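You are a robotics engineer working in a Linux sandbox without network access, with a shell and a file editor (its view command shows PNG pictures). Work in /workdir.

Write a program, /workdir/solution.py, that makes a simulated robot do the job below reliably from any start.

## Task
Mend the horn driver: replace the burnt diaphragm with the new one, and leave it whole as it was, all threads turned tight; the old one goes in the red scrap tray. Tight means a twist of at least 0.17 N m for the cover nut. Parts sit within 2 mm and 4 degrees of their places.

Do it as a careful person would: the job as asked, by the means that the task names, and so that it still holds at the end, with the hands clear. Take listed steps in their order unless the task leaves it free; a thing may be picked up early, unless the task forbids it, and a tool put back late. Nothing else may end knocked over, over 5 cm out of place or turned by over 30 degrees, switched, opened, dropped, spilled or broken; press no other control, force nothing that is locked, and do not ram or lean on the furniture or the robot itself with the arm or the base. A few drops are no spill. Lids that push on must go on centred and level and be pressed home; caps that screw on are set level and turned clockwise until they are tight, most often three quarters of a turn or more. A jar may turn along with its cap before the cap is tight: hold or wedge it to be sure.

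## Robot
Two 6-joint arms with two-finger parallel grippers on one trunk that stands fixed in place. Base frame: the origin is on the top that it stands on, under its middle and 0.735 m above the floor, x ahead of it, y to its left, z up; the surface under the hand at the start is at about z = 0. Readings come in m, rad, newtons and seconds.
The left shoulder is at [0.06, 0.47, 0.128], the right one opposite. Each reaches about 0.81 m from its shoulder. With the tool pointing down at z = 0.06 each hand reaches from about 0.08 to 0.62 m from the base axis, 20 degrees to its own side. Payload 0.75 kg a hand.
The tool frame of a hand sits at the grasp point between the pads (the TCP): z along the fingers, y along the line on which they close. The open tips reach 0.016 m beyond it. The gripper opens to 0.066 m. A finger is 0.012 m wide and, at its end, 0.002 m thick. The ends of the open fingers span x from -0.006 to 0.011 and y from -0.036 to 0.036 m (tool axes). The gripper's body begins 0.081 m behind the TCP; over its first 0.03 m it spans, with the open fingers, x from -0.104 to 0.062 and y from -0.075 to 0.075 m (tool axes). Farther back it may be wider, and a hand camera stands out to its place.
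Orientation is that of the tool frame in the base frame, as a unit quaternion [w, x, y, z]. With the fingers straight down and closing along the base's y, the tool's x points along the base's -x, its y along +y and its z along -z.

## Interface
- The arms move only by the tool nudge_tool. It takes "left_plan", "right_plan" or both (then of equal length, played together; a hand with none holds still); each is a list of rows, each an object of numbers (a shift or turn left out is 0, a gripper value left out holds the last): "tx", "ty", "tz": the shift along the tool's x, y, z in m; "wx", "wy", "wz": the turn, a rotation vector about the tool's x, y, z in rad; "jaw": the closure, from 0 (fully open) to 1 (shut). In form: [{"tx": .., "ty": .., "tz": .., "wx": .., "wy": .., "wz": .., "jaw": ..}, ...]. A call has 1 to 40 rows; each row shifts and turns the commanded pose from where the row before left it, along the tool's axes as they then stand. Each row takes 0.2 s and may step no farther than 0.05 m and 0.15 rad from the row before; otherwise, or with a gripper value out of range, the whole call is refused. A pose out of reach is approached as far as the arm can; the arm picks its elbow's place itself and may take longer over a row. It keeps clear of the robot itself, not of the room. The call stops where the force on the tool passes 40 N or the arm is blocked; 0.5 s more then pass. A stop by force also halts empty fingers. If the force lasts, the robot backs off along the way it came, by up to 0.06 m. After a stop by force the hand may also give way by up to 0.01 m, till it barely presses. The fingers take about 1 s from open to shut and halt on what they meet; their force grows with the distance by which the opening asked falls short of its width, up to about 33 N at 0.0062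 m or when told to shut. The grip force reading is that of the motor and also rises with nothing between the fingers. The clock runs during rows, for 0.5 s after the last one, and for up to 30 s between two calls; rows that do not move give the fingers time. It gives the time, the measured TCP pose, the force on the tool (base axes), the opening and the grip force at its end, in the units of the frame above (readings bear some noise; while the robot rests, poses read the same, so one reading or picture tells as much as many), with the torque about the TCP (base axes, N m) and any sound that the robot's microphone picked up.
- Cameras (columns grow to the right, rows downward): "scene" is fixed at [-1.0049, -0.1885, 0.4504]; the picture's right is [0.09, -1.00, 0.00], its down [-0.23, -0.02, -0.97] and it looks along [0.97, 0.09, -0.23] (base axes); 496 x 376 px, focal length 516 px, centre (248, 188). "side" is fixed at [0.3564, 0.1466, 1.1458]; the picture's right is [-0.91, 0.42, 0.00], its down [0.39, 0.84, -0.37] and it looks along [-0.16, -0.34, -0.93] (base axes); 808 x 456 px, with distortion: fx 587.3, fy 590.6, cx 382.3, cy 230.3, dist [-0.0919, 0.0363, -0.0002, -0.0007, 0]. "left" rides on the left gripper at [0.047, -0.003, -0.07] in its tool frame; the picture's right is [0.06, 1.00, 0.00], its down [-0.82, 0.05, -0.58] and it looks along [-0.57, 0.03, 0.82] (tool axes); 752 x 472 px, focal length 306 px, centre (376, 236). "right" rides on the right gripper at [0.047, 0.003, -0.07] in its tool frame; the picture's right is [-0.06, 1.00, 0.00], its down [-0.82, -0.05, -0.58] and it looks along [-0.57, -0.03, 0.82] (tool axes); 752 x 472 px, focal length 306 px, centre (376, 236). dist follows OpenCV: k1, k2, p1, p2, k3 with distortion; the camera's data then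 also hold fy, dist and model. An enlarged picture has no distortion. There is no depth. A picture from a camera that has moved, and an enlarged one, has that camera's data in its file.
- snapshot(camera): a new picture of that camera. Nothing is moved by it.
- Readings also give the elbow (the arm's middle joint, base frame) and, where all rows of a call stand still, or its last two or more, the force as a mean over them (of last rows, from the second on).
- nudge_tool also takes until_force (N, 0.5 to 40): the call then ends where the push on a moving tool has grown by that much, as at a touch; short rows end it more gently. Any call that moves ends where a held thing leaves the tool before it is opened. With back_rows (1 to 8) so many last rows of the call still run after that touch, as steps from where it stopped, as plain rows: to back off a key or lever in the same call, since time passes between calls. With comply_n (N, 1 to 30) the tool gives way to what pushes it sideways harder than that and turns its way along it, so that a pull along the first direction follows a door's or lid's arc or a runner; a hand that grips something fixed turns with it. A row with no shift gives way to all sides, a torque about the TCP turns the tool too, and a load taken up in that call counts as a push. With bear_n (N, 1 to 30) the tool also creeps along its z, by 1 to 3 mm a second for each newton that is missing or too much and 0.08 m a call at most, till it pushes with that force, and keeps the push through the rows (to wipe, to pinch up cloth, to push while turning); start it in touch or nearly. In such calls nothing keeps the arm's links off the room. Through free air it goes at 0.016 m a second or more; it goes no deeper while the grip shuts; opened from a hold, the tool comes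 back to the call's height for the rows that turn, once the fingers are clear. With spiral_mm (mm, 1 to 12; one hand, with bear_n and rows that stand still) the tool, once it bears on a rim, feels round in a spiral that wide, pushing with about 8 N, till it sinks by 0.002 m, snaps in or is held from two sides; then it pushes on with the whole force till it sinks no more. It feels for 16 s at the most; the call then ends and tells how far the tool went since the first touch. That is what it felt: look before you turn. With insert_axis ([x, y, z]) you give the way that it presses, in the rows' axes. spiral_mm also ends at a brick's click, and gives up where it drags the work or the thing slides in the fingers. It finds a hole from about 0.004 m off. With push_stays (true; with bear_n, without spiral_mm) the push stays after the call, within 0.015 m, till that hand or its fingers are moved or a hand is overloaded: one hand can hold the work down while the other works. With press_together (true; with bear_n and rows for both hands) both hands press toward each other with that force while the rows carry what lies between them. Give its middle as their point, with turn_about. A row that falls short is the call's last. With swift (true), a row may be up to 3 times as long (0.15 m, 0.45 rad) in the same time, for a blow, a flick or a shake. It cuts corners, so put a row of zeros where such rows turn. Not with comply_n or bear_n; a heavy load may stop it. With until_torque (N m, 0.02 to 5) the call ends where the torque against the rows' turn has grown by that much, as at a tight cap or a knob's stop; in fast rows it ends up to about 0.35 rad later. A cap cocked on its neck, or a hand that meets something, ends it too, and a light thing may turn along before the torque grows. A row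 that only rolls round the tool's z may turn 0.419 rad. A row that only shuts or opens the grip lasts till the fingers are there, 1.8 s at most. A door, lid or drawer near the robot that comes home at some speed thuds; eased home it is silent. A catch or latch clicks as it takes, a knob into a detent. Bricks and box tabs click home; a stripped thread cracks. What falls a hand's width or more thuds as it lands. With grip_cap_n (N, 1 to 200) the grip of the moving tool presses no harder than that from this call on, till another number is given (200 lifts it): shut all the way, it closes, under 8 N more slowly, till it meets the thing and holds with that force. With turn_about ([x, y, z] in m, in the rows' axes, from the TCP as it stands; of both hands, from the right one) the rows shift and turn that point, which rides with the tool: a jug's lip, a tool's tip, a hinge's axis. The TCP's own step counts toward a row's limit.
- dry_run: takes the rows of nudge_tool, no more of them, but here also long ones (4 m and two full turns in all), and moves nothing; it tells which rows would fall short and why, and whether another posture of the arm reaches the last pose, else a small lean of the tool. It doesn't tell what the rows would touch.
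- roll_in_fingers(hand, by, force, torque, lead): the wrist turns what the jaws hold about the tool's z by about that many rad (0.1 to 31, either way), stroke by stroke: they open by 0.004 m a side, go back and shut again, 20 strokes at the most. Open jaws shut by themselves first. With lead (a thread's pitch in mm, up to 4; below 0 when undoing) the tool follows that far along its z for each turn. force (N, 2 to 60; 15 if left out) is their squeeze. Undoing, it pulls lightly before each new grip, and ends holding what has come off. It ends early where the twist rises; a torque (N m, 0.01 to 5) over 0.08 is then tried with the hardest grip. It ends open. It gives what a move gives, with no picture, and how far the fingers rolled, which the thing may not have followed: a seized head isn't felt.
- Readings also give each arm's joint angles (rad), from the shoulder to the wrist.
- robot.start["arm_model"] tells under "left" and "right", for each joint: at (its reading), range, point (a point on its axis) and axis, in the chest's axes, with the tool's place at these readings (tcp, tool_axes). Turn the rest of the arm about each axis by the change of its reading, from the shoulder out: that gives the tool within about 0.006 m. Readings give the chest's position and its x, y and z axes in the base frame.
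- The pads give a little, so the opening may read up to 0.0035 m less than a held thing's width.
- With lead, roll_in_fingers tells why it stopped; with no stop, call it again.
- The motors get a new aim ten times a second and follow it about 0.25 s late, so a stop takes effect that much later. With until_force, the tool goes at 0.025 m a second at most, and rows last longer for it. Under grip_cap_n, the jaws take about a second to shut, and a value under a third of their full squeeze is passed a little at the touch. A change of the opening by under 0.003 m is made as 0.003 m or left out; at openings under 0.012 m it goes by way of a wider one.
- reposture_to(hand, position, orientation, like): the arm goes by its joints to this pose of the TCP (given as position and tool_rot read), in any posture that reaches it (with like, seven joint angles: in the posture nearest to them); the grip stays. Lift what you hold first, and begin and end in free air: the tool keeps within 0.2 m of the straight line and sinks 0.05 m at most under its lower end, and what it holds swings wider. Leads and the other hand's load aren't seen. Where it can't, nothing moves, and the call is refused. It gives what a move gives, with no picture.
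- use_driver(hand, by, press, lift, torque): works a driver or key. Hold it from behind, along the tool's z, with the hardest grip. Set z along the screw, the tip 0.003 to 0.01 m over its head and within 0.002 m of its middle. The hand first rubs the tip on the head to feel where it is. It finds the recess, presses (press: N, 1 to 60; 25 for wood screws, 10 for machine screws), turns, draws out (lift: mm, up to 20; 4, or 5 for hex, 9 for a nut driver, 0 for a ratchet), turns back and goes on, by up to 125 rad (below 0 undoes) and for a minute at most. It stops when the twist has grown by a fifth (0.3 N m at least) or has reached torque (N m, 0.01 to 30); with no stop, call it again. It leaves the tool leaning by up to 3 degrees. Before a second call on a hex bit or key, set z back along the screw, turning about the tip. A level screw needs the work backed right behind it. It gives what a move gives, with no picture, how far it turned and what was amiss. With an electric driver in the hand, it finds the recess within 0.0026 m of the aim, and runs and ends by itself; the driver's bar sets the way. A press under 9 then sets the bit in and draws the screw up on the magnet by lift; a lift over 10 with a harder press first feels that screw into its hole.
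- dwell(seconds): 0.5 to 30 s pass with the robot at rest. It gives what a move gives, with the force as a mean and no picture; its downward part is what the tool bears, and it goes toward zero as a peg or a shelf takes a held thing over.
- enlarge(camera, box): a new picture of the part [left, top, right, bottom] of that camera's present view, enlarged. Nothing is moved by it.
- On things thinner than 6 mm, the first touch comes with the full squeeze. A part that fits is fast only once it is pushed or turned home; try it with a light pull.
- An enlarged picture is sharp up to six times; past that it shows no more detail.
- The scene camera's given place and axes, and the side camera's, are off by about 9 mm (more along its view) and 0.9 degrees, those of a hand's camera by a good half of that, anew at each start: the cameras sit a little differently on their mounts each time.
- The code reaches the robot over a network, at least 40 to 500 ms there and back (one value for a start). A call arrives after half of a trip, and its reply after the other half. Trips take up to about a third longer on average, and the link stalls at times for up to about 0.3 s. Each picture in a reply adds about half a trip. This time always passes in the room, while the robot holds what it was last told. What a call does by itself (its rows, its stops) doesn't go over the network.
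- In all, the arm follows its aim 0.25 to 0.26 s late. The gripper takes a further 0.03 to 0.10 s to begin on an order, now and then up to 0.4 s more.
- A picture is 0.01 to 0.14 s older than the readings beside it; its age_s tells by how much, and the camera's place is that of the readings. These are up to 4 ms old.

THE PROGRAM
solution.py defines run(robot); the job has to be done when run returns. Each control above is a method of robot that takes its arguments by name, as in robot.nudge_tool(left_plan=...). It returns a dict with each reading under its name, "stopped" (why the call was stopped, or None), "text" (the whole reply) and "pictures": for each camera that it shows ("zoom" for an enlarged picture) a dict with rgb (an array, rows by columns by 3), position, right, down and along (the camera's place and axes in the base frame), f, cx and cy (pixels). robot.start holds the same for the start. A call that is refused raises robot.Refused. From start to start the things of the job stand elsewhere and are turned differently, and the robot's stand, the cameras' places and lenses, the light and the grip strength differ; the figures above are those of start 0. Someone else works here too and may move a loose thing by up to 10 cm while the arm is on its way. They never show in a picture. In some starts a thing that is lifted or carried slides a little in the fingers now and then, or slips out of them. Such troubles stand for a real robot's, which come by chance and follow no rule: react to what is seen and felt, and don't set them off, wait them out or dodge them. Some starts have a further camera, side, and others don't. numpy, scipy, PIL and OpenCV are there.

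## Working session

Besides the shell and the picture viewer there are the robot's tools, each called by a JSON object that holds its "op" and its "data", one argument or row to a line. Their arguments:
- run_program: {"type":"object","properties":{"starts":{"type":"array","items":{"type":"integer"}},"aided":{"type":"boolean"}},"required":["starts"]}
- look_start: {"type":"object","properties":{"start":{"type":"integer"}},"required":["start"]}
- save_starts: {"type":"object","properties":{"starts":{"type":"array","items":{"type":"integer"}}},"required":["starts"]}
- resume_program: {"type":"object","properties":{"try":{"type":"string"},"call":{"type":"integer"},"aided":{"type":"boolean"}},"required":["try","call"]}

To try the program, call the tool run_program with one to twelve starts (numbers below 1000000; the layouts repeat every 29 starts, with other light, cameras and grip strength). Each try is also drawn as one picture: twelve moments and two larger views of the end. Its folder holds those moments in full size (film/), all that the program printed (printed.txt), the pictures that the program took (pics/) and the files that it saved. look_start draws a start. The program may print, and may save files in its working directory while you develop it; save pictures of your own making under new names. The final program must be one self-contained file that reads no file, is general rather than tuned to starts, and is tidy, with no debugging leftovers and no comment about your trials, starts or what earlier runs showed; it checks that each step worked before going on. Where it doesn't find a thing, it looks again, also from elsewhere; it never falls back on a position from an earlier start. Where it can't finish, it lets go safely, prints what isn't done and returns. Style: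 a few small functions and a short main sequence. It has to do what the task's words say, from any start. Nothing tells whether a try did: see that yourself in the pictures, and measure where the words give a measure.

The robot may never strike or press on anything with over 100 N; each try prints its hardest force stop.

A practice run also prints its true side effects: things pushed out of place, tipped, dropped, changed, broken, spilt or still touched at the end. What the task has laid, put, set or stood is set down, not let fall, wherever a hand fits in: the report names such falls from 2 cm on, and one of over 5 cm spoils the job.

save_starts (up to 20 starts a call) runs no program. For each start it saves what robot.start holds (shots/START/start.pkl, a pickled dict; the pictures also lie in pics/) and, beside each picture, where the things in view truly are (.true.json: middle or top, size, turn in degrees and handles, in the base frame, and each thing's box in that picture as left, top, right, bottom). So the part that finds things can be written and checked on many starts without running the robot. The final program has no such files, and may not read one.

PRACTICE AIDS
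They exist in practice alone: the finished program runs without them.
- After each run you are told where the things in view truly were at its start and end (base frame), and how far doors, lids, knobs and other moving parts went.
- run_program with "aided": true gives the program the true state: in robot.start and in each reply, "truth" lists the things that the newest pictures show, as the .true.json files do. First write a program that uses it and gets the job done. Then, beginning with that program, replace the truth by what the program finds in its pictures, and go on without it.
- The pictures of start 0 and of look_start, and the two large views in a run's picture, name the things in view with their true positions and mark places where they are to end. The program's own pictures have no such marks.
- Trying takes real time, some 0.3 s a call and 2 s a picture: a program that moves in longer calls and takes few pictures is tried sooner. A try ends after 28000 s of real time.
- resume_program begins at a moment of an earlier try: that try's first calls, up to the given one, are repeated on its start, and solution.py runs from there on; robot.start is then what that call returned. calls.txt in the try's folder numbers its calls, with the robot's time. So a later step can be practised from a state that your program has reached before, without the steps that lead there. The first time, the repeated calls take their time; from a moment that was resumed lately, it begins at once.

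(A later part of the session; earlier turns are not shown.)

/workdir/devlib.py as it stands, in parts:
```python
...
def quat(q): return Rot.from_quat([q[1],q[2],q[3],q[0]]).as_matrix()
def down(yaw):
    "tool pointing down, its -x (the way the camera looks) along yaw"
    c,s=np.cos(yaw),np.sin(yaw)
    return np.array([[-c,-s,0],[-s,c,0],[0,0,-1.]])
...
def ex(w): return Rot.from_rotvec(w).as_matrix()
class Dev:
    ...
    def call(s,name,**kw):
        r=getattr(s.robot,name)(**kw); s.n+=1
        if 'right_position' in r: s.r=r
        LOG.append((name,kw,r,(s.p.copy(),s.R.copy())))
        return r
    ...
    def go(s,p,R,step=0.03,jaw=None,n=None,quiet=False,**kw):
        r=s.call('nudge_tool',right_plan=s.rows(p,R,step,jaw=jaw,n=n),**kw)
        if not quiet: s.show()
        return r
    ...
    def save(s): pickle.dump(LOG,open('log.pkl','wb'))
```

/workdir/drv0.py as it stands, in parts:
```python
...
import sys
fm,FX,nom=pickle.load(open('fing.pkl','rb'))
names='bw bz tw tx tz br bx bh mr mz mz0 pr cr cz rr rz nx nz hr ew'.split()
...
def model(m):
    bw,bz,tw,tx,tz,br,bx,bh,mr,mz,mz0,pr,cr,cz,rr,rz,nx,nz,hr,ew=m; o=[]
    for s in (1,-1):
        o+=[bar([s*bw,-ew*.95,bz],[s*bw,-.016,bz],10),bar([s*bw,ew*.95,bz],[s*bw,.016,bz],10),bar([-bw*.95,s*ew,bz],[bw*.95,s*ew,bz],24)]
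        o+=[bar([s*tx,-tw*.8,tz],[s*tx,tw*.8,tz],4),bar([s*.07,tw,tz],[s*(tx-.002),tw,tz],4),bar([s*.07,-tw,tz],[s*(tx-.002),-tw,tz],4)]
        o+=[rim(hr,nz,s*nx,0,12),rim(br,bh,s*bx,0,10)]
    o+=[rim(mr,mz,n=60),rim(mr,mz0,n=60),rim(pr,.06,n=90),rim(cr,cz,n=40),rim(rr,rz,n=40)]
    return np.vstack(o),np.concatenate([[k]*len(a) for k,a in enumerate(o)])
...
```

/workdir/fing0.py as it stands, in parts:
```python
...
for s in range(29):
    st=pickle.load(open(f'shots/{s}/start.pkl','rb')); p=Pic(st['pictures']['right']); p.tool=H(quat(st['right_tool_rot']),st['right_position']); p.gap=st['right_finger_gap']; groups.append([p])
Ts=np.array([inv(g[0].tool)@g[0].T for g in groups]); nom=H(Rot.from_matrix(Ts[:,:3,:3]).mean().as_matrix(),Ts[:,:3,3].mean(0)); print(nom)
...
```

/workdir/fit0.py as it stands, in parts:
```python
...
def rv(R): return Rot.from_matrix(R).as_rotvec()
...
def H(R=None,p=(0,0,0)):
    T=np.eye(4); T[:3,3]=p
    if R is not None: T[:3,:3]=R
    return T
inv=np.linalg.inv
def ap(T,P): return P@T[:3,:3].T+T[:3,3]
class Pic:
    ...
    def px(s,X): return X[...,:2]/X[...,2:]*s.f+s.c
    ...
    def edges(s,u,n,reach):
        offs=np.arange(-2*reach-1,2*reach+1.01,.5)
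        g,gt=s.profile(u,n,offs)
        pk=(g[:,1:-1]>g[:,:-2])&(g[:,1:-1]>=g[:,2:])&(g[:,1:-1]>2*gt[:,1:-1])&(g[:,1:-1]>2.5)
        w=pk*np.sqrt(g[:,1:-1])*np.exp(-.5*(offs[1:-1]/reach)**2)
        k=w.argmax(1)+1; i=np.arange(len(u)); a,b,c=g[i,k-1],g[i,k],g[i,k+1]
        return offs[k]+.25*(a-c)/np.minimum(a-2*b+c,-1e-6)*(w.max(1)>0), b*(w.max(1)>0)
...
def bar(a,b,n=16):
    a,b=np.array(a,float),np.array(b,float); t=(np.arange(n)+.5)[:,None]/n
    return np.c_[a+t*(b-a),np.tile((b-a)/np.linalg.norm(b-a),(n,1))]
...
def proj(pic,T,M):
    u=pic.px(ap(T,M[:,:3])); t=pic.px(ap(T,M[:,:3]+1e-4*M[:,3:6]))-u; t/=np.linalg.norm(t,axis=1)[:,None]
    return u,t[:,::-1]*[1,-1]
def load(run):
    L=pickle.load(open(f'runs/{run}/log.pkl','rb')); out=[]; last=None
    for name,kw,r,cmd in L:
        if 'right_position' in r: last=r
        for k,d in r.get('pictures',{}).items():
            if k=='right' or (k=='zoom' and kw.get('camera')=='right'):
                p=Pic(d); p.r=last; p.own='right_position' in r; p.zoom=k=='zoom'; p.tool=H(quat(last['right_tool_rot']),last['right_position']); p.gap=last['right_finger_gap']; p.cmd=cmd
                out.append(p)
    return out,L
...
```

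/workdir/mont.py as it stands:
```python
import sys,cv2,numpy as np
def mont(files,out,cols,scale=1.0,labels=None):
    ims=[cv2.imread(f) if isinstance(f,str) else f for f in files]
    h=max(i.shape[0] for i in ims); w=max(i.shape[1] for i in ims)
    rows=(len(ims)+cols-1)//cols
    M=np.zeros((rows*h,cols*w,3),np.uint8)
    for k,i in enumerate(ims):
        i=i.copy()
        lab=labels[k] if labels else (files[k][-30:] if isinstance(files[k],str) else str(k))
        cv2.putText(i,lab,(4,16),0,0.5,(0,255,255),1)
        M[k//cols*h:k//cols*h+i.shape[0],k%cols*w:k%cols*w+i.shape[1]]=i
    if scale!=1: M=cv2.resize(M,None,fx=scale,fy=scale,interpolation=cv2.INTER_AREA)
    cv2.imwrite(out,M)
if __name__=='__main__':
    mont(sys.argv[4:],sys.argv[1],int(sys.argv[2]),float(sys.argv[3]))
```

View /workdir/v/a.png

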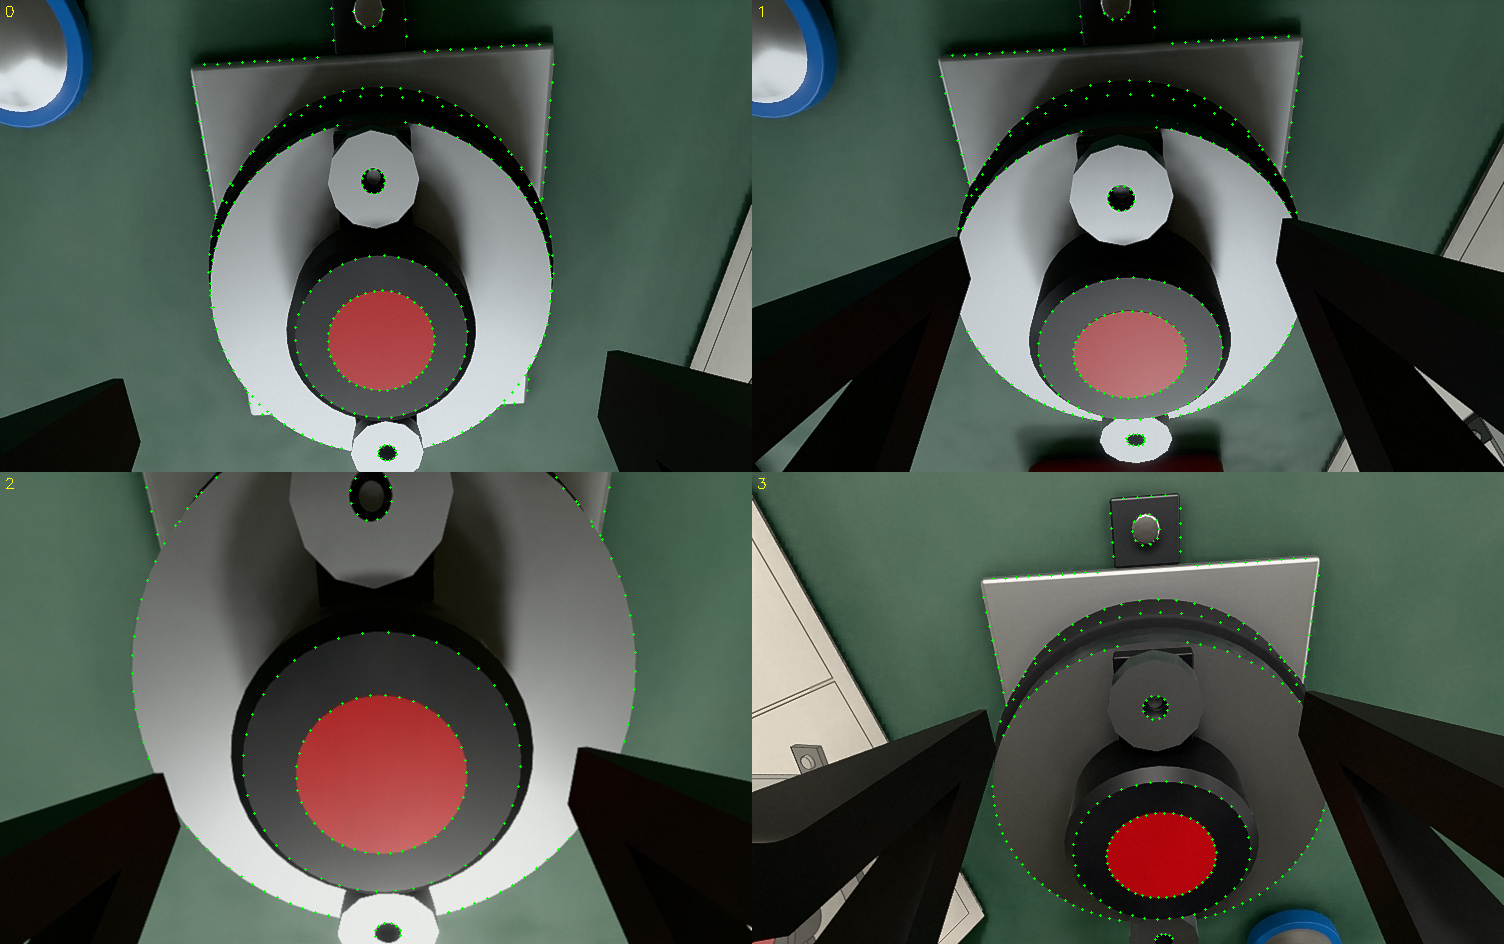

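```bash
cd /workdir; cp V2.pkl V.pkl; python3 ba.py "[2,2,2,1.5,1.5,1,1,1]"|tail -2 | head -1; python3 drv0.py 1 | awk '{print}' | grep -v "^[0-9]* \(9\|10\|20\|21\) " | awk '$1==1||$1==3||$3==0'
```

```text
1 0.87 {'bw': 67.67, 'bz': 4.82, 'tw': 12.13, 'tx': 89.91, 'tz': 3.45, 'br': 4.8, 'bx': 80.04, 'bh': 6.76, 'mr': 59.95, 'mz': 42.56, 'mz0': 21.26, 'pr': 56.04, 'cr': 25.96, 'cz': 86.02, 'rr': 16.04, 'rz': 86.4, 'nx': 44.0, 'nz': 79.02, 'hr': 3.17, 'ew': 61.77}
1 0 0 0.85 0.84 [ 4.2 -5.1 -3.1] [-0.92 -0.58  0.56]
1 1 1 0.85 0.85 [ 3.9 -4.3 -3.1] [-1.2  -0.65  0.63]
1 2 0 0.81 0.85 [ 3.8 -5.4 -3.1] [-0.92 -0.57  0.55]
1 3 1 0.81 0.85 [ 3.7 -5.1 -3.1] [-1.12 -0.62  0.58]
1 4 0 0.79 0.85 [ 4.  -5.3 -3. ] [-0.99 -0.55  0.55]
1 5 1 0.79 0.83 [ 3.9 -5.2 -3.1] [-1.09 -0.57  0.62]
1 6 0 0.76 0.96 [ 3.4 -4.9 -2.9] [-1.   -0.45  0.59]
1 7 1 0.76 0.95 [ 3.3 -4.9 -2.8] [-1.04 -0.46  0.62]
1 8 0 0.74 0.94 [ 2.8 -4.7 -2.5] [-0.89 -0.37  0.64]
1 11 0 0.82 0.9 [ 4.  -5.1 -2.9] [-0.66 -0.42  0.6 ]
1 12 0 0.82 0.88 [ 3.5 -5.4 -3. ] [-1.43 -0.53  0.56]
1 13 0 0.77 0.85 [ 3.8 -4.1 -3.4] [-0.19  0.13  0.36]
1 14 0 0.75 0.86 [ 2.  -3.8 -3.1] [-0.9   1.21  0.39]
1 15 1 0.75 0.83 [ 2.1 -3.3 -2.8] [-1.14  1.22  0.43]
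1 16 0 0.71 0.9 [ 2.2 -3.9 -2.9] [-0.98  1.25  0.53]
1 17 1 0.71 0.86 [ 2.3 -3.9 -2.8] [-1.07  1.27  0.56]
1 18 0 0.75 0.92 [ 2.3 -3.8 -2.6] [-0.57  1.11  0.47]
1 19 0 0.73 0.91 [ 2.1 -4.5 -2.9] [-1.47  1.    0.47]
3 0 0 0.82 0.74 [-2.3 -0.1 -1.8] [1.32 1.66 1.69]
3 1 1 0.82 0.78 [-3.2  0.6 -1.8] [1.06 1.38 1.92]
3 2 0 0.8 0.79 [-2.8 -0.1 -1.8] [1.14 1.49 1.42]
3 3 1 0.8 0.81 [-3.   0.1 -1.8] [1.01 1.43 1.38]
3 4 0 0.79 0.81 [-2.7  0.1 -1.7] [1.09 1.29 1.05]
3 5 1 0.79 0.81 [-2.8  0.2 -1.8] [1.   1.23 1.09]
3 6 0 0.84 0.92 [-2.6  0.4 -1.6] [1.4  1.26 1.11]
3 7 1 0.84 0.96 [-2.7  0.4 -1.6] [1.33 1.2  1.16]
3 8 0 0.77 0.92 [-2.6  0.6 -1.5] [1.46 0.95 1.15]
3 11 0 0.79 0.82 [-2.8  0.2 -1.6] [1.36 1.28 1.23]
3 12 0 0.79 0.82 [-2.9 -0.1 -1.8] [0.87 1.5  1.15]
3 13 0 0.75 0.83 [-3.5  2.2 -2. ] [1.54 1.54 1.26]
3 14 0 0.73 0.84 [-3.7  1.4 -1.5] [2.01 1.7  1.64]
3 15 1 0.73 0.84 [-3.5  1.8 -1.3] [1.85 1.75 1.61]
3 16 0 0.7 0.87 [-3.2  1.3 -1.3] [1.89 1.66 1.15]
3 17 1 0.7 0.83 [-3.2  1.3 -1.3] [1.79 1.67 1.15]
3 18 0 0.69 0.85 [-3.1  1.2 -1.5] [2.12 1.46 1.17]
3 19 0 0.75 0.89 [-3.4  1.2 -1.5] [1.67 1.76 1.15]
6 0 0 0.85 0.83 [ 3.9 -0.  -2.4] [-0.92 -1.89 -0.96]
6 2 0 0.84 0.86 [ 3.5  0.5 -2.7] [-1.08 -1.77 -0.48]
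6 4 0 0.81 0.86 [ 3.1  0.8 -2.4] [-1.04 -1.75 -0.22]
6 6 0 0.87 0.96 [ 2.9  0.5 -2.3] [-1.33 -1.68 -0.2 ]
6 8 0 0.83 0.92 [ 3.1  0.2 -2. ] [-1.59 -1.63 -0.04]
6 11 0 0.83 0.92 [ 3.3  1.3 -2.4] [-1.19 -1.96 -0.27]
6 12 0 0.81 0.85 [ 2.8  0.6 -2.4] [-1.12 -1.83 -0.36]
6 13 0 0.82 0.88 [ 4.   0.7 -2.1] [-1.25 -1.99 -0.86]
6 14 0 0.79 0.84 [ 2.3 -0.1 -2.1] [-1.28 -1.82 -0.73]
6 16 0 0.78 0.91 [ 2.5  0.8 -2.2] [-1.29 -1.54 -0.21]
6 18 0 0.76 0.91 [ 2.9  0.9 -2.2] [-1.44 -1.74 -0.08]
6 19 0 0.81 0.92 [ 2.4  0.4 -2.3] [-1.36 -1.49 -0.16]
10 0 0 0.82 0.77 [ 0.   4.2 -3.4] [ 0.36 -1.51  0.07]
10 2 0 0.78 0.81 [-0.3  4.1 -2.8] [ 0.33 -1.48  0.48]
10 4 0 0.77 0.78 [-0.6  4.1 -2.9] [ 0.27 -1.55  0.84]
10 6 0 0.87 0.9 [-0.4  4.1 -2.7] [ 0.06 -1.5   0.56]
10 8 0 0.75 0.97 [ 0.1  3.5 -2.5] [-0.16 -1.62  0.67]
10 11 0 0.74 0.85 [-0.8  4.4 -3. ] [ 0.16 -1.77  0.65]
10 12 0 0.8 0.79 [-0.7  4.  -3. ] [ 0.39 -1.42  0.56]
10 13 0 0.78 0.86 [-0.1  4.8 -2.7] [ 0.14 -2.    0.16]
10 14 0 0.74 0.86 [-0.6  3.7 -2.7] [ 0.46 -2.11  0.37]
10 16 0 0.76 0.88 [-0.6  3.8 -2.4] [ 0.47 -1.93  0.64]
10 18 0 0.72 0.89 [-0.3  4.  -2.4] [ 0.26 -2.08  0.68]
10 19 0 0.79 0.9 [-0.2  3.9 -2.4] [ 0.38 -1.79  0.66]
```

```bash
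cd /workdir; python3 - <<'E'
from fit0 import *
for s in (1,3):
    P,L=load(f'005_start{s}')
    T0=inv(P[0].tool)@P[0].T
    for p in P[:14]:
        T=inv(p.tool)@p.T
        print(s,int(p.zoom),p.T[:3,3],p.tool[:3,3],T[:3,3],np.degrees(rv(T[:3,:3]@T0[:3,:3].T)).round(2),p.gap)
print(L[-1][2]['text'], L[-2][2]['text'])
E
```

```text
1 0 [ 0.2113 -0.3272  0.4232] [ 0.2581 -0.3298  0.3517] [ 0.0474  0.002  -0.0711] [0. 0. 0.] 0.0659
1 0 [ 0.0438 -0.254   0.221 ] [ 0.0754 -0.2883  0.1503] [ 0.0464  0.0023 -0.0708] [-0.   -0.09  0.  ] 0.0659
1 0 [ 0.0436 -0.2538  0.2207] [ 0.0755 -0.2881  0.1495] [ 0.0468  0.0021 -0.0712] [-0.02 -0.17 -0.02] 0.058
1 0 [ 0.0436 -0.254   0.2205] [ 0.0755 -0.2883  0.1493] [ 0.0467  0.002  -0.0713] [-0.03 -0.05 -0.02] 0.05
1 0 [ 0.0436 -0.254   0.2203] [ 0.0755 -0.2883  0.1492] [ 0.0467  0.002  -0.0712] [-0.03 -0.06 -0.02] 0.036
1 0 [ 0.0436 -0.2541  0.2202] [ 0.0755 -0.2884  0.149 ] [ 0.0467  0.002  -0.0713] [-0.03 -0.07 -0.02] 0.0248
1 0 [ 0.0436 -0.2541  0.2199] [ 0.0755 -0.2886  0.149 ] [ 0.0468  0.0022 -0.071 ] [-0.04 -0.08 -0.01] 0.013
1 0 [ 0.1521 -0.0785  0.2898] [ 0.1839 -0.1134  0.2191] [ 0.0469  0.002  -0.0709] [ 0.   -0.21 -0.12] 0.0659
1 1 [ 0.1521 -0.0785  0.2898] [ 0.1839 -0.1134  0.2191] [ 0.0469  0.002  -0.0709] [-0.   -0.21 -0.12] 0.0659
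1 0 [ 0.1532 -0.0792  0.2227] [ 0.1855 -0.1132  0.1519] [ 0.0468  0.0017 -0.0709] [-0.02 -0.12 -0.04] 0.0659
1 1 [ 0.1532 -0.0793  0.2227] [ 0.1855 -0.1132  0.1519] [ 0.0467  0.0016 -0.0709] [-0.01 -0.13 -0.04] 0.0659
1 0 [ 0.1531 -0.079   0.1881] [ 0.1852 -0.1133  0.1173] [ 0.0469  0.002  -0.0709] [-0.   -0.12 -0.07] 0.0659
1 1 [ 0.1531 -0.079   0.1881] [ 0.1852 -0.1133  0.1173] [ 0.0469  0.002  -0.0709] [ 0.01 -0.12 -0.07] 0.0659
1 0 [ 0.1848 -0.1107  0.1853] [ 0.2161 -0.1461  0.1149] [ 0.0467  0.002  -0.0707] [-0.03 -0.2  -0.09] 0.0659
3 0 [ 0.2284 -0.3109  0.423 ] [ 0.2757 -0.3152  0.3517] [ 0.0479  0.0037 -0.071 ] [0. 0. 0.] 0.0661
3 0 [ 0.0418 -0.2513  0.2222] [ 0.0742 -0.287   0.1517] [ 0.0481  0.003  -0.0705] [ 0.03 -0.18  0.02] 0.0661
3 0 [ 0.0419 -0.2511  0.2214] [ 0.0743 -0.2869  0.1508] [ 0.0478  0.0029 -0.0709] [ 0.09 -0.04  0.02] 0.058
3 0 [ 0.0419 -0.2512  0.2212] [ 0.0743 -0.2869  0.1506] [ 0.0477  0.0029 -0.0709] [ 0.08 -0.03  0.02] 0.049
3 0 [ 0.0419 -0.2512  0.221 ] [ 0.0743 -0.2869  0.1504] [ 0.0477  0.0029 -0.0709] [ 0.07 -0.01  0.02] 0.036
3 0 [ 0.0419 -0.2513  0.2209] [ 0.0743 -0.287   0.1503] [ 0.0478  0.0027 -0.0708] [-0.06 -0.09  0.03] 0.025
3 0 [ 0.0418 -0.2512  0.2207] [ 0.0743 -0.2873  0.1503] [ 0.0482  0.0029 -0.0706] [-0.03 -0.07  0.03] 0.013
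3 0 [ 0.1523 -0.0789  0.2897] [ 0.1843 -0.1155  0.2191] [ 0.048   0.0032 -0.0709] [ 0.05 -0.07  0.03] 0.0657
3 1 [ 0.1523 -0.0789  0.2897] [ 0.1843 -0.1155  0.2191] [ 0.048   0.0032 -0.0709] [ 0.04 -0.06  0.03] 0.0657
3 0 [ 0.1523 -0.0783  0.2239] [ 0.1848 -0.1143  0.1532] [ 0.0481  0.0031 -0.0709] [ 0.11 -0.03  0.08] 0.0657
3 1 [ 0.1523 -0.0783  0.2239] [ 0.1848 -0.1143  0.1532] [ 0.0481  0.0031 -0.0709] [ 0.12 -0.04  0.08] 0.0657
3 0 [ 0.1526 -0.0792  0.188 ] [ 0.1849 -0.1153  0.1174] [ 0.0481  0.0031 -0.0707] [ 0.01 -0.1   0.08] 0.0657
3 1 [ 0.1526 -0.0792  0.1879] [ 0.1849 -0.1153  0.1174] [ 0.0481  0.0031 -0.0706] [ 0.02 -0.11  0.08] 0.0657
3 0 [ 0.1859 -0.1089  0.1848] [ 0.2172 -0.1462  0.1146] [ 0.0478  0.0032 -0.0708] [ 0.02 -0.02 -0.01] 0.0657
1.57 times; it has an f, cx and cy of its own taken
```

```bash
cd /workdir; cat >> devlib.py <<'E'
IDX=[0,1,3,4,5,6]
def jac(model,q):
    T=np.eye(4); ax=[]; pt=[]
    for i in IDX:
        a=np.array(model['axis'][i]); p=np.array(model['point'][i])
        ax.append(T[:3,:3]@a); pt.append(T[:3,:3]@p+T[:3,3])
        M=np.eye(4); M[:3,:3]=ex(a/np.linalg.norm(a)*(q[i]-model['at'][i])); M[:3,3]=p-M[:3,:3]@p; T=T@M
    tcp=T[:3,:3]@model['tcp']+T[:3,3]
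    return np.array([np.r_[np.cross(a,tcp-p),a] for a,p in zip(ax,pt)]).T
E
cat > body.py <<'E'
def run(robot):
    d=Dev(robot); model=robot.start['arm_model']['right']
    T={t['name']:t for t in robot.start['truth']}
    C=np.array(T['back cover']['centre'])*[1,1,0]; u=np.array([1,-1,0])/2**.5; v=np.array([1,1,0])/2**.5
    R=down(np.radians(-45)); p0=C+[0,0,0.135]
    d.go(p0,R,quiet=True); J=jac(model,d.r['right_joint angles'])
    def cmd(dq,n=1):
        x=J@dq; d.go(p0+x[:3],ex(x[3:])@R,quiet=True,n=n)
    sg=np.array([1,1,-1,1,1,1.])
    for k in list(range(0,13))+list(range(12,-13,-1))+list(range(-12,1)): cmd(sg*k*0.002)
    for k in [0,10,-10,-10,-10,10,10,10,5,-5,5,0,0]: cmd(sg*k*0.003)
    rng=np.random.default_rng(0)
    for t in range(8):
        tg=rng.normal(size=6)*0.006
        amp=np.array([.008,.022,.022,.012,.012,.012])
        rows=[]
        for k in range(14):
            x=J@(tg+amp*sg*(-1)**k*(1-k/13)); rows+=d.rows(p0+x[:3],ex(x[3:])@R,n=1)
        d.call('nudge_tool',right_plan=rows)
    d.save()
E
cat devlib.py body.py > solution.py
cat > lag.py <<'E'
import sys
from devlib import *
L=pickle.load(open(f'runs/{sys.argv[1]}/log.pkl','rb')); model=L[0][2]['arm_model']['right']; J=jac(model,L[1][2]['right_joint angles']); p0,R0=L[1][3]
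np.set_printoptions(precision=1,suppress=True,linewidth=170,floatmode='fixed',formatter={'float':'{:6.1f}'.format})
for k,(name,kw,r,c) in enumerate(L[1:]):
    if 'right_position' not in r: continue
    qc=np.linalg.solve(J,np.r_[c[0]-p0,rv(c[1]@R0.T)]); q=np.linalg.solve(J,np.r_[r['right_position']-p0,rv(quat(r['right_tool_rot'])@R0.T)])
    if eval(sys.argv[2]): print(f'{k:3d}',f'{qc[0]*1e3:6.1f}','q',q*1e3,'lag',(qc-q)*1e3)
E
```

```text
(no output)
```

{"op": "run_program", "data": {
  "starts": [1,2,3,4],
  "aided": true
}}

```text
start 1: the program ran to its end; ended at 82 s after 73 calls; force stops 0; side effects: none; picture: runs/006_start1/film.png
truly, at the start (base frame, m): new diaphragm middle [0.077, -0.173, 0.011], turned 44.0 degrees; back cover middle [0.216, -0.145, 0.073], turned -45.0 degrees; cover nut middle [0.185, -0.114, 0.072], turned -45.0 degrees; cover nut middle [0.247, -0.176, 0.072], turned -45.0 degrees; red scrap tray top [0.364, -0.308, 0.004], turned -45.0 degrees; red scrap tray middle [0.364, -0.308, 0.015], turned -45.0 degrees; leaflet middle [0.411, -0.016, 0.133], turned -53.0 degrees
truly, at the end (base frame, m): new diaphragm middle [0.077, -0.173, 0.011], turned 44.0 degrees; back cover middle [0.216, -0.145, 0.073], turned -45.0 degrees; cover nut middle [0.185, -0.114, 0.072], turned -45.0 degrees; cover nut middle [0.247, -0.176, 0.072], turned -45.0 degrees; red scrap tray top [0.364, -0.308, 0.004], turned -45.0 degrees; leaflet middle [0.411, -0.016, 0.133], turned -53.0 degrees; red scrap tray middle [0.364, -0.308, 0.015], turned -45.0 degrees

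start 2: the program ran to its end; ended at 80 s after 73 calls; force stops 0; side effects: none; picture: runs/006_start2/film.png
truly, at the start (base frame, m): new diaphragm middle [0.096, -0.213, 0.011], turned 26.0 degrees; back cover middle [0.145, -0.074, 0.073], turned -45.0 degrees; cover nut middle [0.114, -0.043, 0.072], turned -45.0 degrees; cover nut middle [0.176, -0.105, 0.072], turned -45.0 degrees; red scrap tray top [0.293, -0.237, 0.004], turned -45.0 degrees; red scrap tray middle [0.293, -0.237, 0.015], turned -45.0 degrees; leaflet middle [0.363, 0.055, 0.133], turned -49.0 degrees
truly, at the end (base frame, m): new diaphragm middle [0.096, -0.213, 0.011], turned 26.0 degrees; back cover middle [0.145, -0.074, 0.073], turned -45.0 degrees; cover nut middle [0.114, -0.043, 0.072], turned -45.0 degrees; cover nut middle [0.176, -0.105, 0.072], turned -45.0 degrees; red scrap tray top [0.293, -0.237, 0.004], turned -45.0 degrees; red scrap tray middle [0.293, -0.237, 0.015], turned -45.0 degrees; leaflet middle [0.363, 0.055, 0.133], turned -49.0 degrees

start 3: the program ran to its end; ended at 92 s after 73 calls; force stops 0; side effects: none; picture: runs/006_start3/film.png
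truly, at the start (base frame, m): new diaphragm middle [0.054, -0.098, 0.011], turned 47.0 degrees; back cover middle [0.216, -0.145, 0.073], turned -45.0 degrees; cover nut middle [0.185, -0.114, 0.072], turned -45.0 degrees; cover nut middle [0.247, -0.176, 0.072], turned -45.0 degrees; red scrap tray top [0.364, -0.308, 0.004], turned -45.0 degrees; red scrap tray middle [0.364, -0.308, 0.015], turned -45.0 degrees; leaflet middle [0.406, 0.0, 0.133], turned -46.0 degrees
truly, at the end (base frame, m): new diaphragm middle [0.054, -0.098, 0.011], turned 47.0 degrees; back cover middle [0.216, -0.145, 0.073], turned -45.0 degrees; cover nut middle [0.185, -0.114, 0.072], turned -45.0 degrees; cover nut middle [0.247, -0.176, 0.072], turned -45.0 degrees; red scrap tray top [0.364, -0.308, 0.004], turned -45.0 degrees; leaflet middle [0.406, 0.0, 0.133], turned -46.0 degrees; red scrap tray middle [0.364, -0.308, 0.015], turned -45.0 degrees

start 4: the program ran to its end; ended at 79 s after 73 calls; force stops 0; side effects: none; picture: runs/006_start4/film.png
truly, at the start (base frame, m): new diaphragm middle [0.02, -0.187, 0.011], turned -57.0 degrees; back cover middle [0.145, -0.074, 0.073], turned -45.0 degrees; cover nut middle [0.114, -0.043, 0.072], turned -45.0 degrees; cover nut middle [0.176, -0.105, 0.072], turned -45.0 degrees; red scrap tray top [0.293, -0.237, 0.004], turned -45.0 degrees; red scrap tray middle [0.293, -0.237, 0.015], turned -45.0 degrees; leaflet middle [0.29, 0.098, 0.133], turned -52.0 degrees
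truly, at the end (base frame, m): new diaphragm middle [0.02, -0.187, 0.011], turned -57.0 degrees; back cover middle [0.145, -0.074, 0.073], turned -45.0 degrees; cover nut middle [0.114, -0.043, 0.072], turned -45.0 degrees; cover nut middle [0.176, -0.105, 0.072], turned -45.0 degrees; red scrap tray top [0.293, -0.237, 0.004], turned -45.0 degrees; leaflet middle [0.29, 0.098, 0.133], turned -52.0 degrees; red scrap tray middle [0.293, -0.237, 0.015], turned -45.0 degrees
```

```bash
cd /workdir; python3 lag.py 006_start1 "k%2==0 or k>51"; for s in 2 3 4; do echo; python3 lag.py 006_start$s "k in (10,12,34,36,38,53,54,56,57) or k>66"; done
```

```text
  0    0.0 q [  -4.5   -6.4    6.0   -4.6    6.2   -2.6] lag [   4.5    6.4   -6.0    4.6   -6.2    2.6]
  2    2.0 q [  -2.5   -4.8    7.0   -2.5    3.6   -1.2] lag [   4.5    6.8   -9.0    4.5   -1.6    3.2]
  4    6.0 q [   3.8   -1.3    7.7   -2.6    1.6    5.1] lag [   2.2    7.3  -13.7    8.6    4.4    0.9]
  6   10.0 q [  12.0    5.6    1.1   -2.9    7.2   11.5] lag [  -2.0    4.4  -11.1   12.9    2.8   -1.5]
  8   14.0 q [  12.3    9.0   -4.2    7.4   11.7   10.6] lag [   1.7    5.0   -9.8    6.6    2.3    3.4]
 10   18.0 q [  18.9   18.2  -11.9    7.0   18.2   17.3] lag [  -0.9   -0.2   -6.1   11.0   -0.2    0.7]
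 12   22.0 q [  24.7   18.1  -11.0    7.0   17.5   30.1] lag [  -2.7    3.9  -11.0   15.0    4.5   -8.1]
 14   24.0 q [  25.2   19.1  -11.7   17.5   17.7   27.5] lag [  -1.2    4.9  -12.3    6.5    6.3   -3.5]
 16   20.0 q [  25.4   20.8  -14.0   15.3   20.3   28.3] lag [  -5.4   -0.8   -6.0    4.7   -0.3   -8.3]
 18   16.0 q [  21.2   21.4  -14.4   15.3   20.1   26.0] lag [  -5.2   -5.4   -1.6    0.7   -4.1  -10.0]
 20   12.0 q [  15.4   19.9  -13.7    2.8   18.0   19.4] lag [  -3.4   -7.9    1.7    9.2   -6.0   -7.4]
 22    8.0 q [  14.2   18.8  -12.7    2.9   16.1   16.4] lag [  -6.2  -10.8    4.7    5.1   -8.1   -8.4]
 24    4.0 q [   5.1   18.6  -12.3    2.9   16.0    9.1] lag [  -1.1  -14.6    8.3    1.1  -12.0   -5.1]
 26    0.0 q [   4.5   19.0  -12.9   -5.4   13.6    6.5] lag [  -4.5  -19.0   12.9    5.4  -13.6   -6.5]
 28   -4.0 q [  -1.3   15.9   -6.3   -7.0    2.0    1.3] lag [  -2.7  -19.9   10.3    3.0   -6.0   -5.3]
 30   -8.0 q [  -6.1   12.4   -0.1   -7.0   -0.7   -3.5] lag [  -1.9  -20.4    8.1   -1.0   -7.3   -4.5]
 32  -12.0 q [  -7.6    9.5    1.8  -15.2   -4.1   -2.5] lag [  -4.4  -21.5   10.2    3.2   -7.9   -9.5]
 34  -16.0 q [ -11.8    1.5   11.1  -21.0  -13.8  -11.3] lag [  -4.2  -17.5    4.9    5.0   -2.2   -4.7]
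 36  -20.0 q [ -19.2    0.9   11.5  -21.0  -13.6  -16.0] lag [  -0.8  -20.9    8.5    1.0   -6.4   -4.0]
 38  -24.0 q [ -22.1   -4.9   14.9  -31.4  -13.8  -18.5] lag [  -1.9  -19.1    9.1    7.4  -10.2   -5.5]
 40  -22.0 q [ -22.4   -6.0   16.3  -31.2  -16.1  -18.9] lag [   0.4  -16.0    5.7    9.2   -5.9   -3.1]
 42  -18.0 q [ -17.1   -6.6   17.4  -26.9  -18.3  -14.8] lag [  -0.9  -11.4    0.6    8.9    0.3   -3.2]
 44  -14.0 q [ -16.5   -8.3   18.1  -24.9  -15.3  -14.8] lag [   2.5   -5.7   -4.1   10.9    1.3    0.8]
 46  -10.0 q [  -8.0   -6.1   15.1  -23.1  -10.2   -6.9] lag [  -2.0   -3.9   -5.1   13.1    0.2   -3.1]
 48   -6.0 q [  -6.7   -6.9   14.2  -12.6   -8.1   -8.7] lag [   0.7    0.9   -8.2    6.6    2.1    2.7]
 50   -2.0 q [  -4.5   -3.7    7.8  -10.8    1.3   -0.8] lag [   2.5    1.7   -5.8    8.8   -3.3   -1.2]
 52   -0.0 q [  -1.9   -2.3    5.7   -8.7    2.1    1.2] lag [   1.9    2.3   -5.7    8.7   -2.1   -1.2]
 53   30.0 q [  26.0   27.8  -25.7   23.2   33.3   26.6] lag [   4.0    2.2   -4.3    6.8   -3.3    3.4]
 54  -30.0 q [ -32.2  -18.9   26.1  -32.9  -21.2  -30.0] lag [   2.2  -11.1    3.9    2.9   -8.8   -0.0]
 55  -30.0 q [ -32.7  -19.6   28.4  -32.9  -22.8  -30.5] lag [   2.7  -10.4    1.6    2.9   -7.2    0.5]
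 56  -30.0 q [ -32.9  -19.9   28.7  -32.9  -22.8  -30.6] lag [   2.9  -10.1    1.3    2.9   -7.2    0.6]
 57   30.0 q [  28.2   26.1  -18.2   19.0   27.4   25.5] lag [   1.8    3.9  -11.8   11.0    2.6    4.5]
 58   30.0 q [  28.7   26.4  -19.8   21.2   26.6   25.4] lag [   1.3    3.6  -10.2    8.8    3.4    4.6]
 59   30.0 q [  28.8   26.6  -20.3   21.2   27.0   25.5] lag [   1.2    3.4   -9.7    8.8    3.0    4.5]
 60   15.0 q [  18.2   27.9  -16.7   10.8   19.5   19.9] lag [  -3.2  -12.9    1.7    4.2   -4.5   -4.9]
 61  -15.0 q [ -15.9    4.2    6.3  -15.1   -5.4  -15.4] lag [   0.9  -19.2    8.7    0.1   -9.6    0.4]
 62   15.0 q [  11.8   11.0   -6.4    7.3   13.9   12.6] lag [   3.2    4.0   -8.6    7.7    1.1    2.4]
 63    0.0 q [   4.6   11.8   -8.8   -1.0   13.0    3.5] lag [  -4.6  -11.8    8.8    1.0  -13.0   -3.5]
 64    0.0 q [   3.6   11.6   -8.9   -1.0   13.3    2.5] lag [  -3.6  -11.6    8.9    1.0  -13.3   -2.5]
 65    0.8 q [   2.9   10.7    3.8   -7.1   -0.8    8.2] lag [  -2.2  -11.5    0.0    7.7   -2.4   -6.0]
 66    7.8 q [  10.6   15.4   -2.4  -15.2   -3.8    7.5] lag [  -2.8   -9.7   -1.8    7.6    0.0   -7.2]
 67  -14.0 q [ -12.0    7.2   -8.3  -10.2   -3.5    0.4] lag [  -1.9   -8.5    0.8    5.8    0.2   -2.3]
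 68    2.5 q [   0.9    9.8    5.2    3.6   -4.8    2.9] lag [   1.6   -3.5   -6.0    4.6    0.8   -0.8]
 69    5.4 q [   8.6   11.4   -1.3  -10.8   -4.7    6.0] lag [  -3.2  -10.8   -3.2    5.3    1.9   -4.7]
 70   -6.1 q [  -3.1    7.7    0.6   -6.9    1.4    8.4] lag [  -3.0   -8.9   -1.5   10.1   -0.1   -6.2]
 71   -3.9 q [  -3.5    9.7   10.3    1.6  -11.8    9.9] lag [  -0.4  -10.4   -5.6    7.3    4.3   -0.9]
 72    8.1 q [   9.3   12.9    3.5   -7.7    7.3   14.7] lag [  -1.2   -8.2   -1.9    5.8    1.5   -2.9]

 10   18.0 q [  17.3   16.0  -13.2    0.5   19.8   24.5] lag [   0.7    2.0   -4.8   17.5   -1.8   -6.5]
 12   22.0 q [  20.5   20.9  -19.3    8.2   27.8   25.6] lag [   1.5    1.1   -2.7   13.8   -5.8   -3.6]
 34  -16.0 q [ -10.3    8.2    9.1  -19.9   -9.9  -13.4] lag [  -5.7  -24.2    6.9    3.9   -6.1   -2.6]
 36  -20.0 q [ -12.7    4.1   11.8  -27.2  -13.3  -13.1] lag [  -7.3  -24.1    8.2    7.2   -6.7   -6.9]
 38  -24.0 q [ -20.4    2.5   14.3  -29.3  -13.9  -20.1] lag [  -3.6  -26.5    9.7    5.3  -10.1   -3.9]
 53   30.0 q [  33.4   25.0  -14.7   12.8   20.5   37.4] lag [  -3.4    5.0  -15.3   17.2    9.5   -7.4]
 54  -30.0 q [ -27.1  -11.2   25.2  -37.7  -21.8  -20.1] lag [  -2.9  -18.8    4.8    7.7   -8.2   -9.9]
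 56  -30.0 q [ -27.3  -13.5   27.7  -38.1  -24.0  -20.2] lag [  -2.7  -16.5    2.3    8.1   -6.0   -9.8]
 57   30.0 q [  33.1   22.5  -15.0   15.2   24.8   32.0] lag [  -3.1    7.5  -15.0   14.8    5.2   -2.0]
 67  -14.0 q [ -10.9   14.3   -9.1  -13.5    1.3    3.9] lag [  -3.1  -15.6    1.6    9.1   -4.6   -5.8]
 68    2.5 q [   4.4   14.9   -4.5   -2.4   -1.7    8.1] lag [  -1.9   -8.7    3.7   10.6   -2.3   -6.0]
 69    5.4 q [   8.3   13.4   -4.4  -15.1   -0.2    3.9] lag [  -2.8  -12.9   -0.0    9.6   -2.6   -2.5]
 70   -6.1 q [  -5.8   10.9    0.8   -8.2   -0.0    5.8] lag [  -0.2  -12.2   -1.7   11.5    1.3   -3.7]
 71   -3.9 q [  -3.0   10.4   12.5   -1.7  -10.3   11.4] lag [  -0.9  -11.2   -7.8   10.6    2.8   -2.3]
 72    8.1 q [  11.4   13.0    3.3  -16.0    9.1   16.8] lag [  -3.3   -8.3   -1.7   14.1   -0.4   -5.0]

 10   18.0 q [  18.7   11.5   -8.6    7.4   13.5   21.4] lag [  -0.7    6.5   -9.4   10.6    4.5   -3.4]
 12   22.0 q [  21.3   20.0  -17.1   11.1   21.8   22.9] lag [   0.7    2.0   -4.9   10.9    0.2   -0.9]
 34  -16.0 q [ -13.3    3.4    8.7  -16.8  -11.0   -7.9] lag [  -2.7  -19.4    7.3    0.8   -5.0   -8.1]
 36  -20.0 q [ -14.1   -0.7   11.1  -25.0  -11.7  -15.2] lag [  -5.9  -19.3    8.9    5.0   -8.3   -4.8]
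 38  -24.0 q [ -21.0   -7.1   17.1  -28.7  -19.5  -20.2] lag [  -3.0  -16.9    6.9    4.7   -4.5   -3.8]
 53   30.0 q [  28.5   28.5  -23.2   21.1   28.0   27.2] lag [   1.5    1.5   -6.8    8.9    2.0    2.8]
 54  -30.0 q [ -28.3   -7.2   18.2  -30.8  -20.7  -22.5] lag [  -1.7  -22.8   11.8    0.8   -9.3   -7.5]
 56  -30.0 q [ -28.2   -9.1   20.6  -32.8  -23.3  -24.3] lag [  -1.8  -20.9    9.4    2.8   -6.7   -5.7]
 57   30.0 q [  31.8   26.1  -19.3   17.2   22.2   29.9] lag [  -1.8    3.9  -10.7   12.8    7.8    0.1]
 67  -14.0 q [ -11.4    6.2   -8.0  -10.2   -2.7    1.0] lag [  -2.6   -7.5    0.5    5.8   -0.6   -2.9]
 68    2.5 q [   1.9   15.9   -1.2    3.5   -2.6    1.4] lag [   0.5   -9.7    0.4    4.7   -1.4    0.7]
 69    5.4 q [   9.7   12.9   -7.1  -15.2    3.5    6.5] lag [  -4.3  -12.3    2.6    9.7   -6.2   -5.1]
 70   -6.1 q [  -3.3    9.5    0.3   -4.8    0.0    9.3] lag [  -2.7  -10.8   -1.2    8.0    1.3   -7.2]
 71   -3.9 q [  -2.3    8.2    6.1    3.5   -2.0    8.0] lag [  -1.6   -9.0   -1.4    5.5   -5.5    1.1]
 72    8.1 q [  10.4   13.9    3.2   -9.9   10.6   16.3] lag [  -2.3   -9.2   -1.6    8.1   -1.9   -4.6]

 10   18.0 q [  16.5   18.2   -5.2   -3.0   14.3   15.7] lag [   1.5   -0.2  -12.8   21.0    3.7    2.3]
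 12   22.0 q [  20.5   24.9  -12.5    4.8   21.8   23.8] lag [   1.5   -2.9   -9.5   17.2    0.2   -1.8]
 34  -16.0 q [ -12.5   11.1   13.2  -29.7  -13.1   -7.5] lag [  -3.5  -27.1    2.8   13.7   -2.9   -8.5]
 36  -20.0 q [ -19.2    9.5   15.5  -30.1  -15.8  -14.1] lag [  -0.8  -29.5    4.5   10.1   -4.2   -5.9]
 38  -24.0 q [ -20.3    6.0   16.2  -35.0  -16.3  -13.8] lag [  -3.7  -30.0    7.8   11.0   -7.7  -10.2]
 53   30.0 q [  34.3   28.2  -12.0    5.3   20.1   37.5] lag [  -4.3    1.8  -18.0   24.7    9.9   -7.5]
 54  -30.0 q [ -28.4  -10.0   32.8  -41.1  -26.0  -22.8] lag [  -1.6  -20.0   -2.8   11.1   -4.0   -7.2]
 56  -30.0 q [ -28.8  -10.6   33.6  -41.1  -26.3  -25.0] lag [  -1.2  -19.4   -3.6   11.1   -3.7   -5.0]
 57   30.0 q [  26.8   28.0   -9.6    8.4   23.4   29.1] lag [   3.2    2.0  -20.4   21.6    6.6    0.9]
 67  -14.0 q [ -10.0   19.2   -7.9  -19.2   -1.6    7.2] lag [  -4.0  -20.5    0.4   14.8   -1.7   -9.1]
 68    2.5 q [   4.6   18.5    2.7   -9.9   -7.1    7.9] lag [  -2.1  -12.2   -3.4   18.1    3.1   -5.8]
 69    5.4 q [   7.1   18.0   -1.8  -22.9   -3.9   10.1] lag [  -1.7  -17.5   -2.7   17.4    1.1   -8.8]
 70   -6.1 q [  -4.8   17.8    5.1  -12.0    1.8    9.7] lag [  -1.3  -19.1   -6.1   15.3   -0.5   -7.5]
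 71   -3.9 q [  -1.6   17.7    2.7   -7.0   -2.6   14.2] lag [  -2.4  -18.5    2.0   16.0   -4.9   -5.2]
 72    8.1 q [   8.7   19.9   -1.8  -18.9   14.1   16.7] lag [  -0.6  -15.2    3.4   17.1   -5.4   -4.9]
```

```bash
cd /workdir; cat > fing1.py <<'E'
from fit0 import *
m,X,nom=pickle.load(open('fing.pkl','rb'))
def fingers(m,gap,side=(1,-1)):
    xa,xb,zt,xc,yc,xd,yd,th,dg,zb=m; out=[]
    for s in side:
        y=gap/2+dg
        out+=[bar([xa,s*y,zt],[xb,s*y,zb],12)[2:-2],bar([xb,s*y,zb],[xc,s*(y+yc),-0.033],24)[1:],bar([xa,s*(y+th),zt],[xd,s*(y+yd),-0.008],20)[1:]]
    return np.vstack(out)
groups=[]
for s in range(29):
    st=pickle.load(open(f'shots/{s}/start.pkl','rb')); p=Pic(st['pictures']['right']); p.gap=.066; groups.append([p])
for s in (1,3,6,10): groups[s]=load(f'005_start{s}')[0]
for g in groups:
    for p in g:
        if p.gap>.064: p.gap=.066
        else: p.gap=.066*(1-min([.12,.25,.45,.62,.8],key=lambda j:abs(.066*(1-j)-p.gap)))
sh=np.array([-.00043,0,.002]); m=m+np.array([sh[0],sh[0],sh[2],sh[0],0,sh[0],0,0,0,sh[2]]); X[:,3:]+=nom[:3,:3].T@sh
def cam(x): return nom@H(ex(x[:3]),x[3:6])
m0=m.copy(); m0[[0,2,9]]=[.0084,.016,.016]; sig=np.array([1e-6,1e-2,1e-6,1e-2,1e-2,1e-2,1e-2,1e-3,1e-3,1e-3]); sx=np.array([.007]*3+[.005]*3)
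for it,reach in enumerate([2,1.5,1,1,1,1]):
    N=10+6*29; A=np.zeros((N,N)); b=np.zeros(N); A[np.diag_indices(N)]=np.r_[1/sig**2,np.tile(1/sx**2,29)]*.3; b=A@np.r_[m-m0,X.ravel()]; rs=[]
    for s,g in enumerate(groups):
        for p in g:
            M=fingers(m,p.gap); u,n=proj(p,inv(cam(X[s])),M); d,w=p.edges(u,n,reach); q=u+d[:,None]*n; p.g=None
            f=lambda x:((p.px(ap(inv(cam(x[10:])),fingers(x[:10],p.gap)[:,:3]))-q)*n).sum(1)
            x=np.r_[m,X[s]]; r=f(x); J=np.array([(f(x+e*1e-6)-r)/1e-6 for e in np.eye(16)]).T
            w=np.minimum(w/15,1)/(1+(r/(.5*reach))**2)*(u[:,1]<468)*(u[:,0]>3)*(u[:,0]<748); i=np.r_[np.arange(10),10+6*s+np.arange(6)]
            A[np.ix_(i,i)]+=J.T@(J*w[:,None]); b[i]+=J.T@(r*w); rs.append(np.abs(r[w>.2]))
    dx=-np.linalg.solve(A,b); m=m+dx[:10]; X=X+dx[10:].reshape(-1,6); print((m*1e3).round(2),np.median(np.concatenate(rs)))
for s in (1,3,6,10,2,4): print(s,np.degrees(nom[:3,:3]@X[s,:3]).round(2),(nom[:3,:3]@X[s,3:]*1e3).round(1))
print(X.mean(0),X.std(0))
pickle.dump((m,X,nom),open('fing.pkl','wb'))
E
python3 fing1.py;  python3 drv0.py 1 | awk '$3==0 && ($2==4||$2==8||$2==16)'
```

```text
[  8.4   -1.65  16.   -19.49   4.99  13.13  12.24   1.47  -0.09  16.13] 0.2757076797003622
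[  8.4   -1.64  16.   -19.46   4.99  13.15  12.23   1.49  -0.09  16.12] 0.10224750952447645
[  8.4   -1.62  16.   -19.44   4.99  13.17  12.24   1.56  -0.1   16.12] 0.09948077262073071
[  8.4   -1.61  16.   -19.43   4.99  13.17  12.25   1.58  -0.1   16.12] 0.09894976656932723
[  8.4   -1.61  16.   -19.43   4.99  13.17  12.25   1.58  -0.1   16.12] 0.09907892183182704
[  8.4   -1.61  16.   -19.43   4.99  13.17  12.25   1.58  -0.1   16.12] 0.09910213006560696
1 [-0.59 -0.66 -0.26] [ 2.2  0.3 -4. ]
3 [ 0.08 -0.58  0.26] [-5.5  0.9 10.5]
6 [ 0.48 -0.08  0.23] [ 2.3 -2.5 -5.5]
10 [ 0.88 -0.11  0.05] [-0.2 -5.3  4. ]
2 [ 0.39 -0.    0.43] [ 9.1  2.2 -3.3]
4 [0.05 0.32 0.5 ] [ 2.8 -3.  -3.4]
[-0.0001 -0.0043  0.0002 -0.0001 -0.0004 -0.0004] [0.005  0.0052 0.0053 0.0031 0.0026 0.0061]
1 4 0 0.79 0.85 [ 3.7 -4.8 -1.2] [-0.86  0.14  0.3 ]
1 8 0 0.74 0.94 [ 2.5 -4.3 -0.6] [-0.76  0.31  0.38]
1 16 0 0.69 0.9 [ 2.5 -4.3 -1. ] [-1.11  0.56  0.29]
3 4 0 0.75 0.81 [-3.   0.3  0. ] [1.47 1.56 1.14]
3 8 0 0.76 0.92 [-2.8  0.8  0.2] [1.85 1.22 1.23]
3 16 0 0.71 0.87 [-2.9  1.   0.4] [1.51 1.39 1.24]
6 4 0 0.81 0.86 [ 2.5  1.2 -0.3] [-0.77 -1.88  0.01]
6 8 0 0.81 0.92 [2.5 0.6 0.1] [-1.32 -1.76  0.18]
6 16 0 0.78 0.91 [2.8 0.5 0. ] [-1.57 -1.4  -0.  ]
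10 4 0 0.77 0.78 [-1.1  4.2 -1.2] [ 0.69 -1.79  1.16]
10 8 0 0.76 0.97 [-0.3  3.7 -0.8] [ 0.27 -1.86  0.99]
10 16 0 0.72 0.88 [-0.4  3.6 -0.7] [ 0.03 -1.7   0.94]
```

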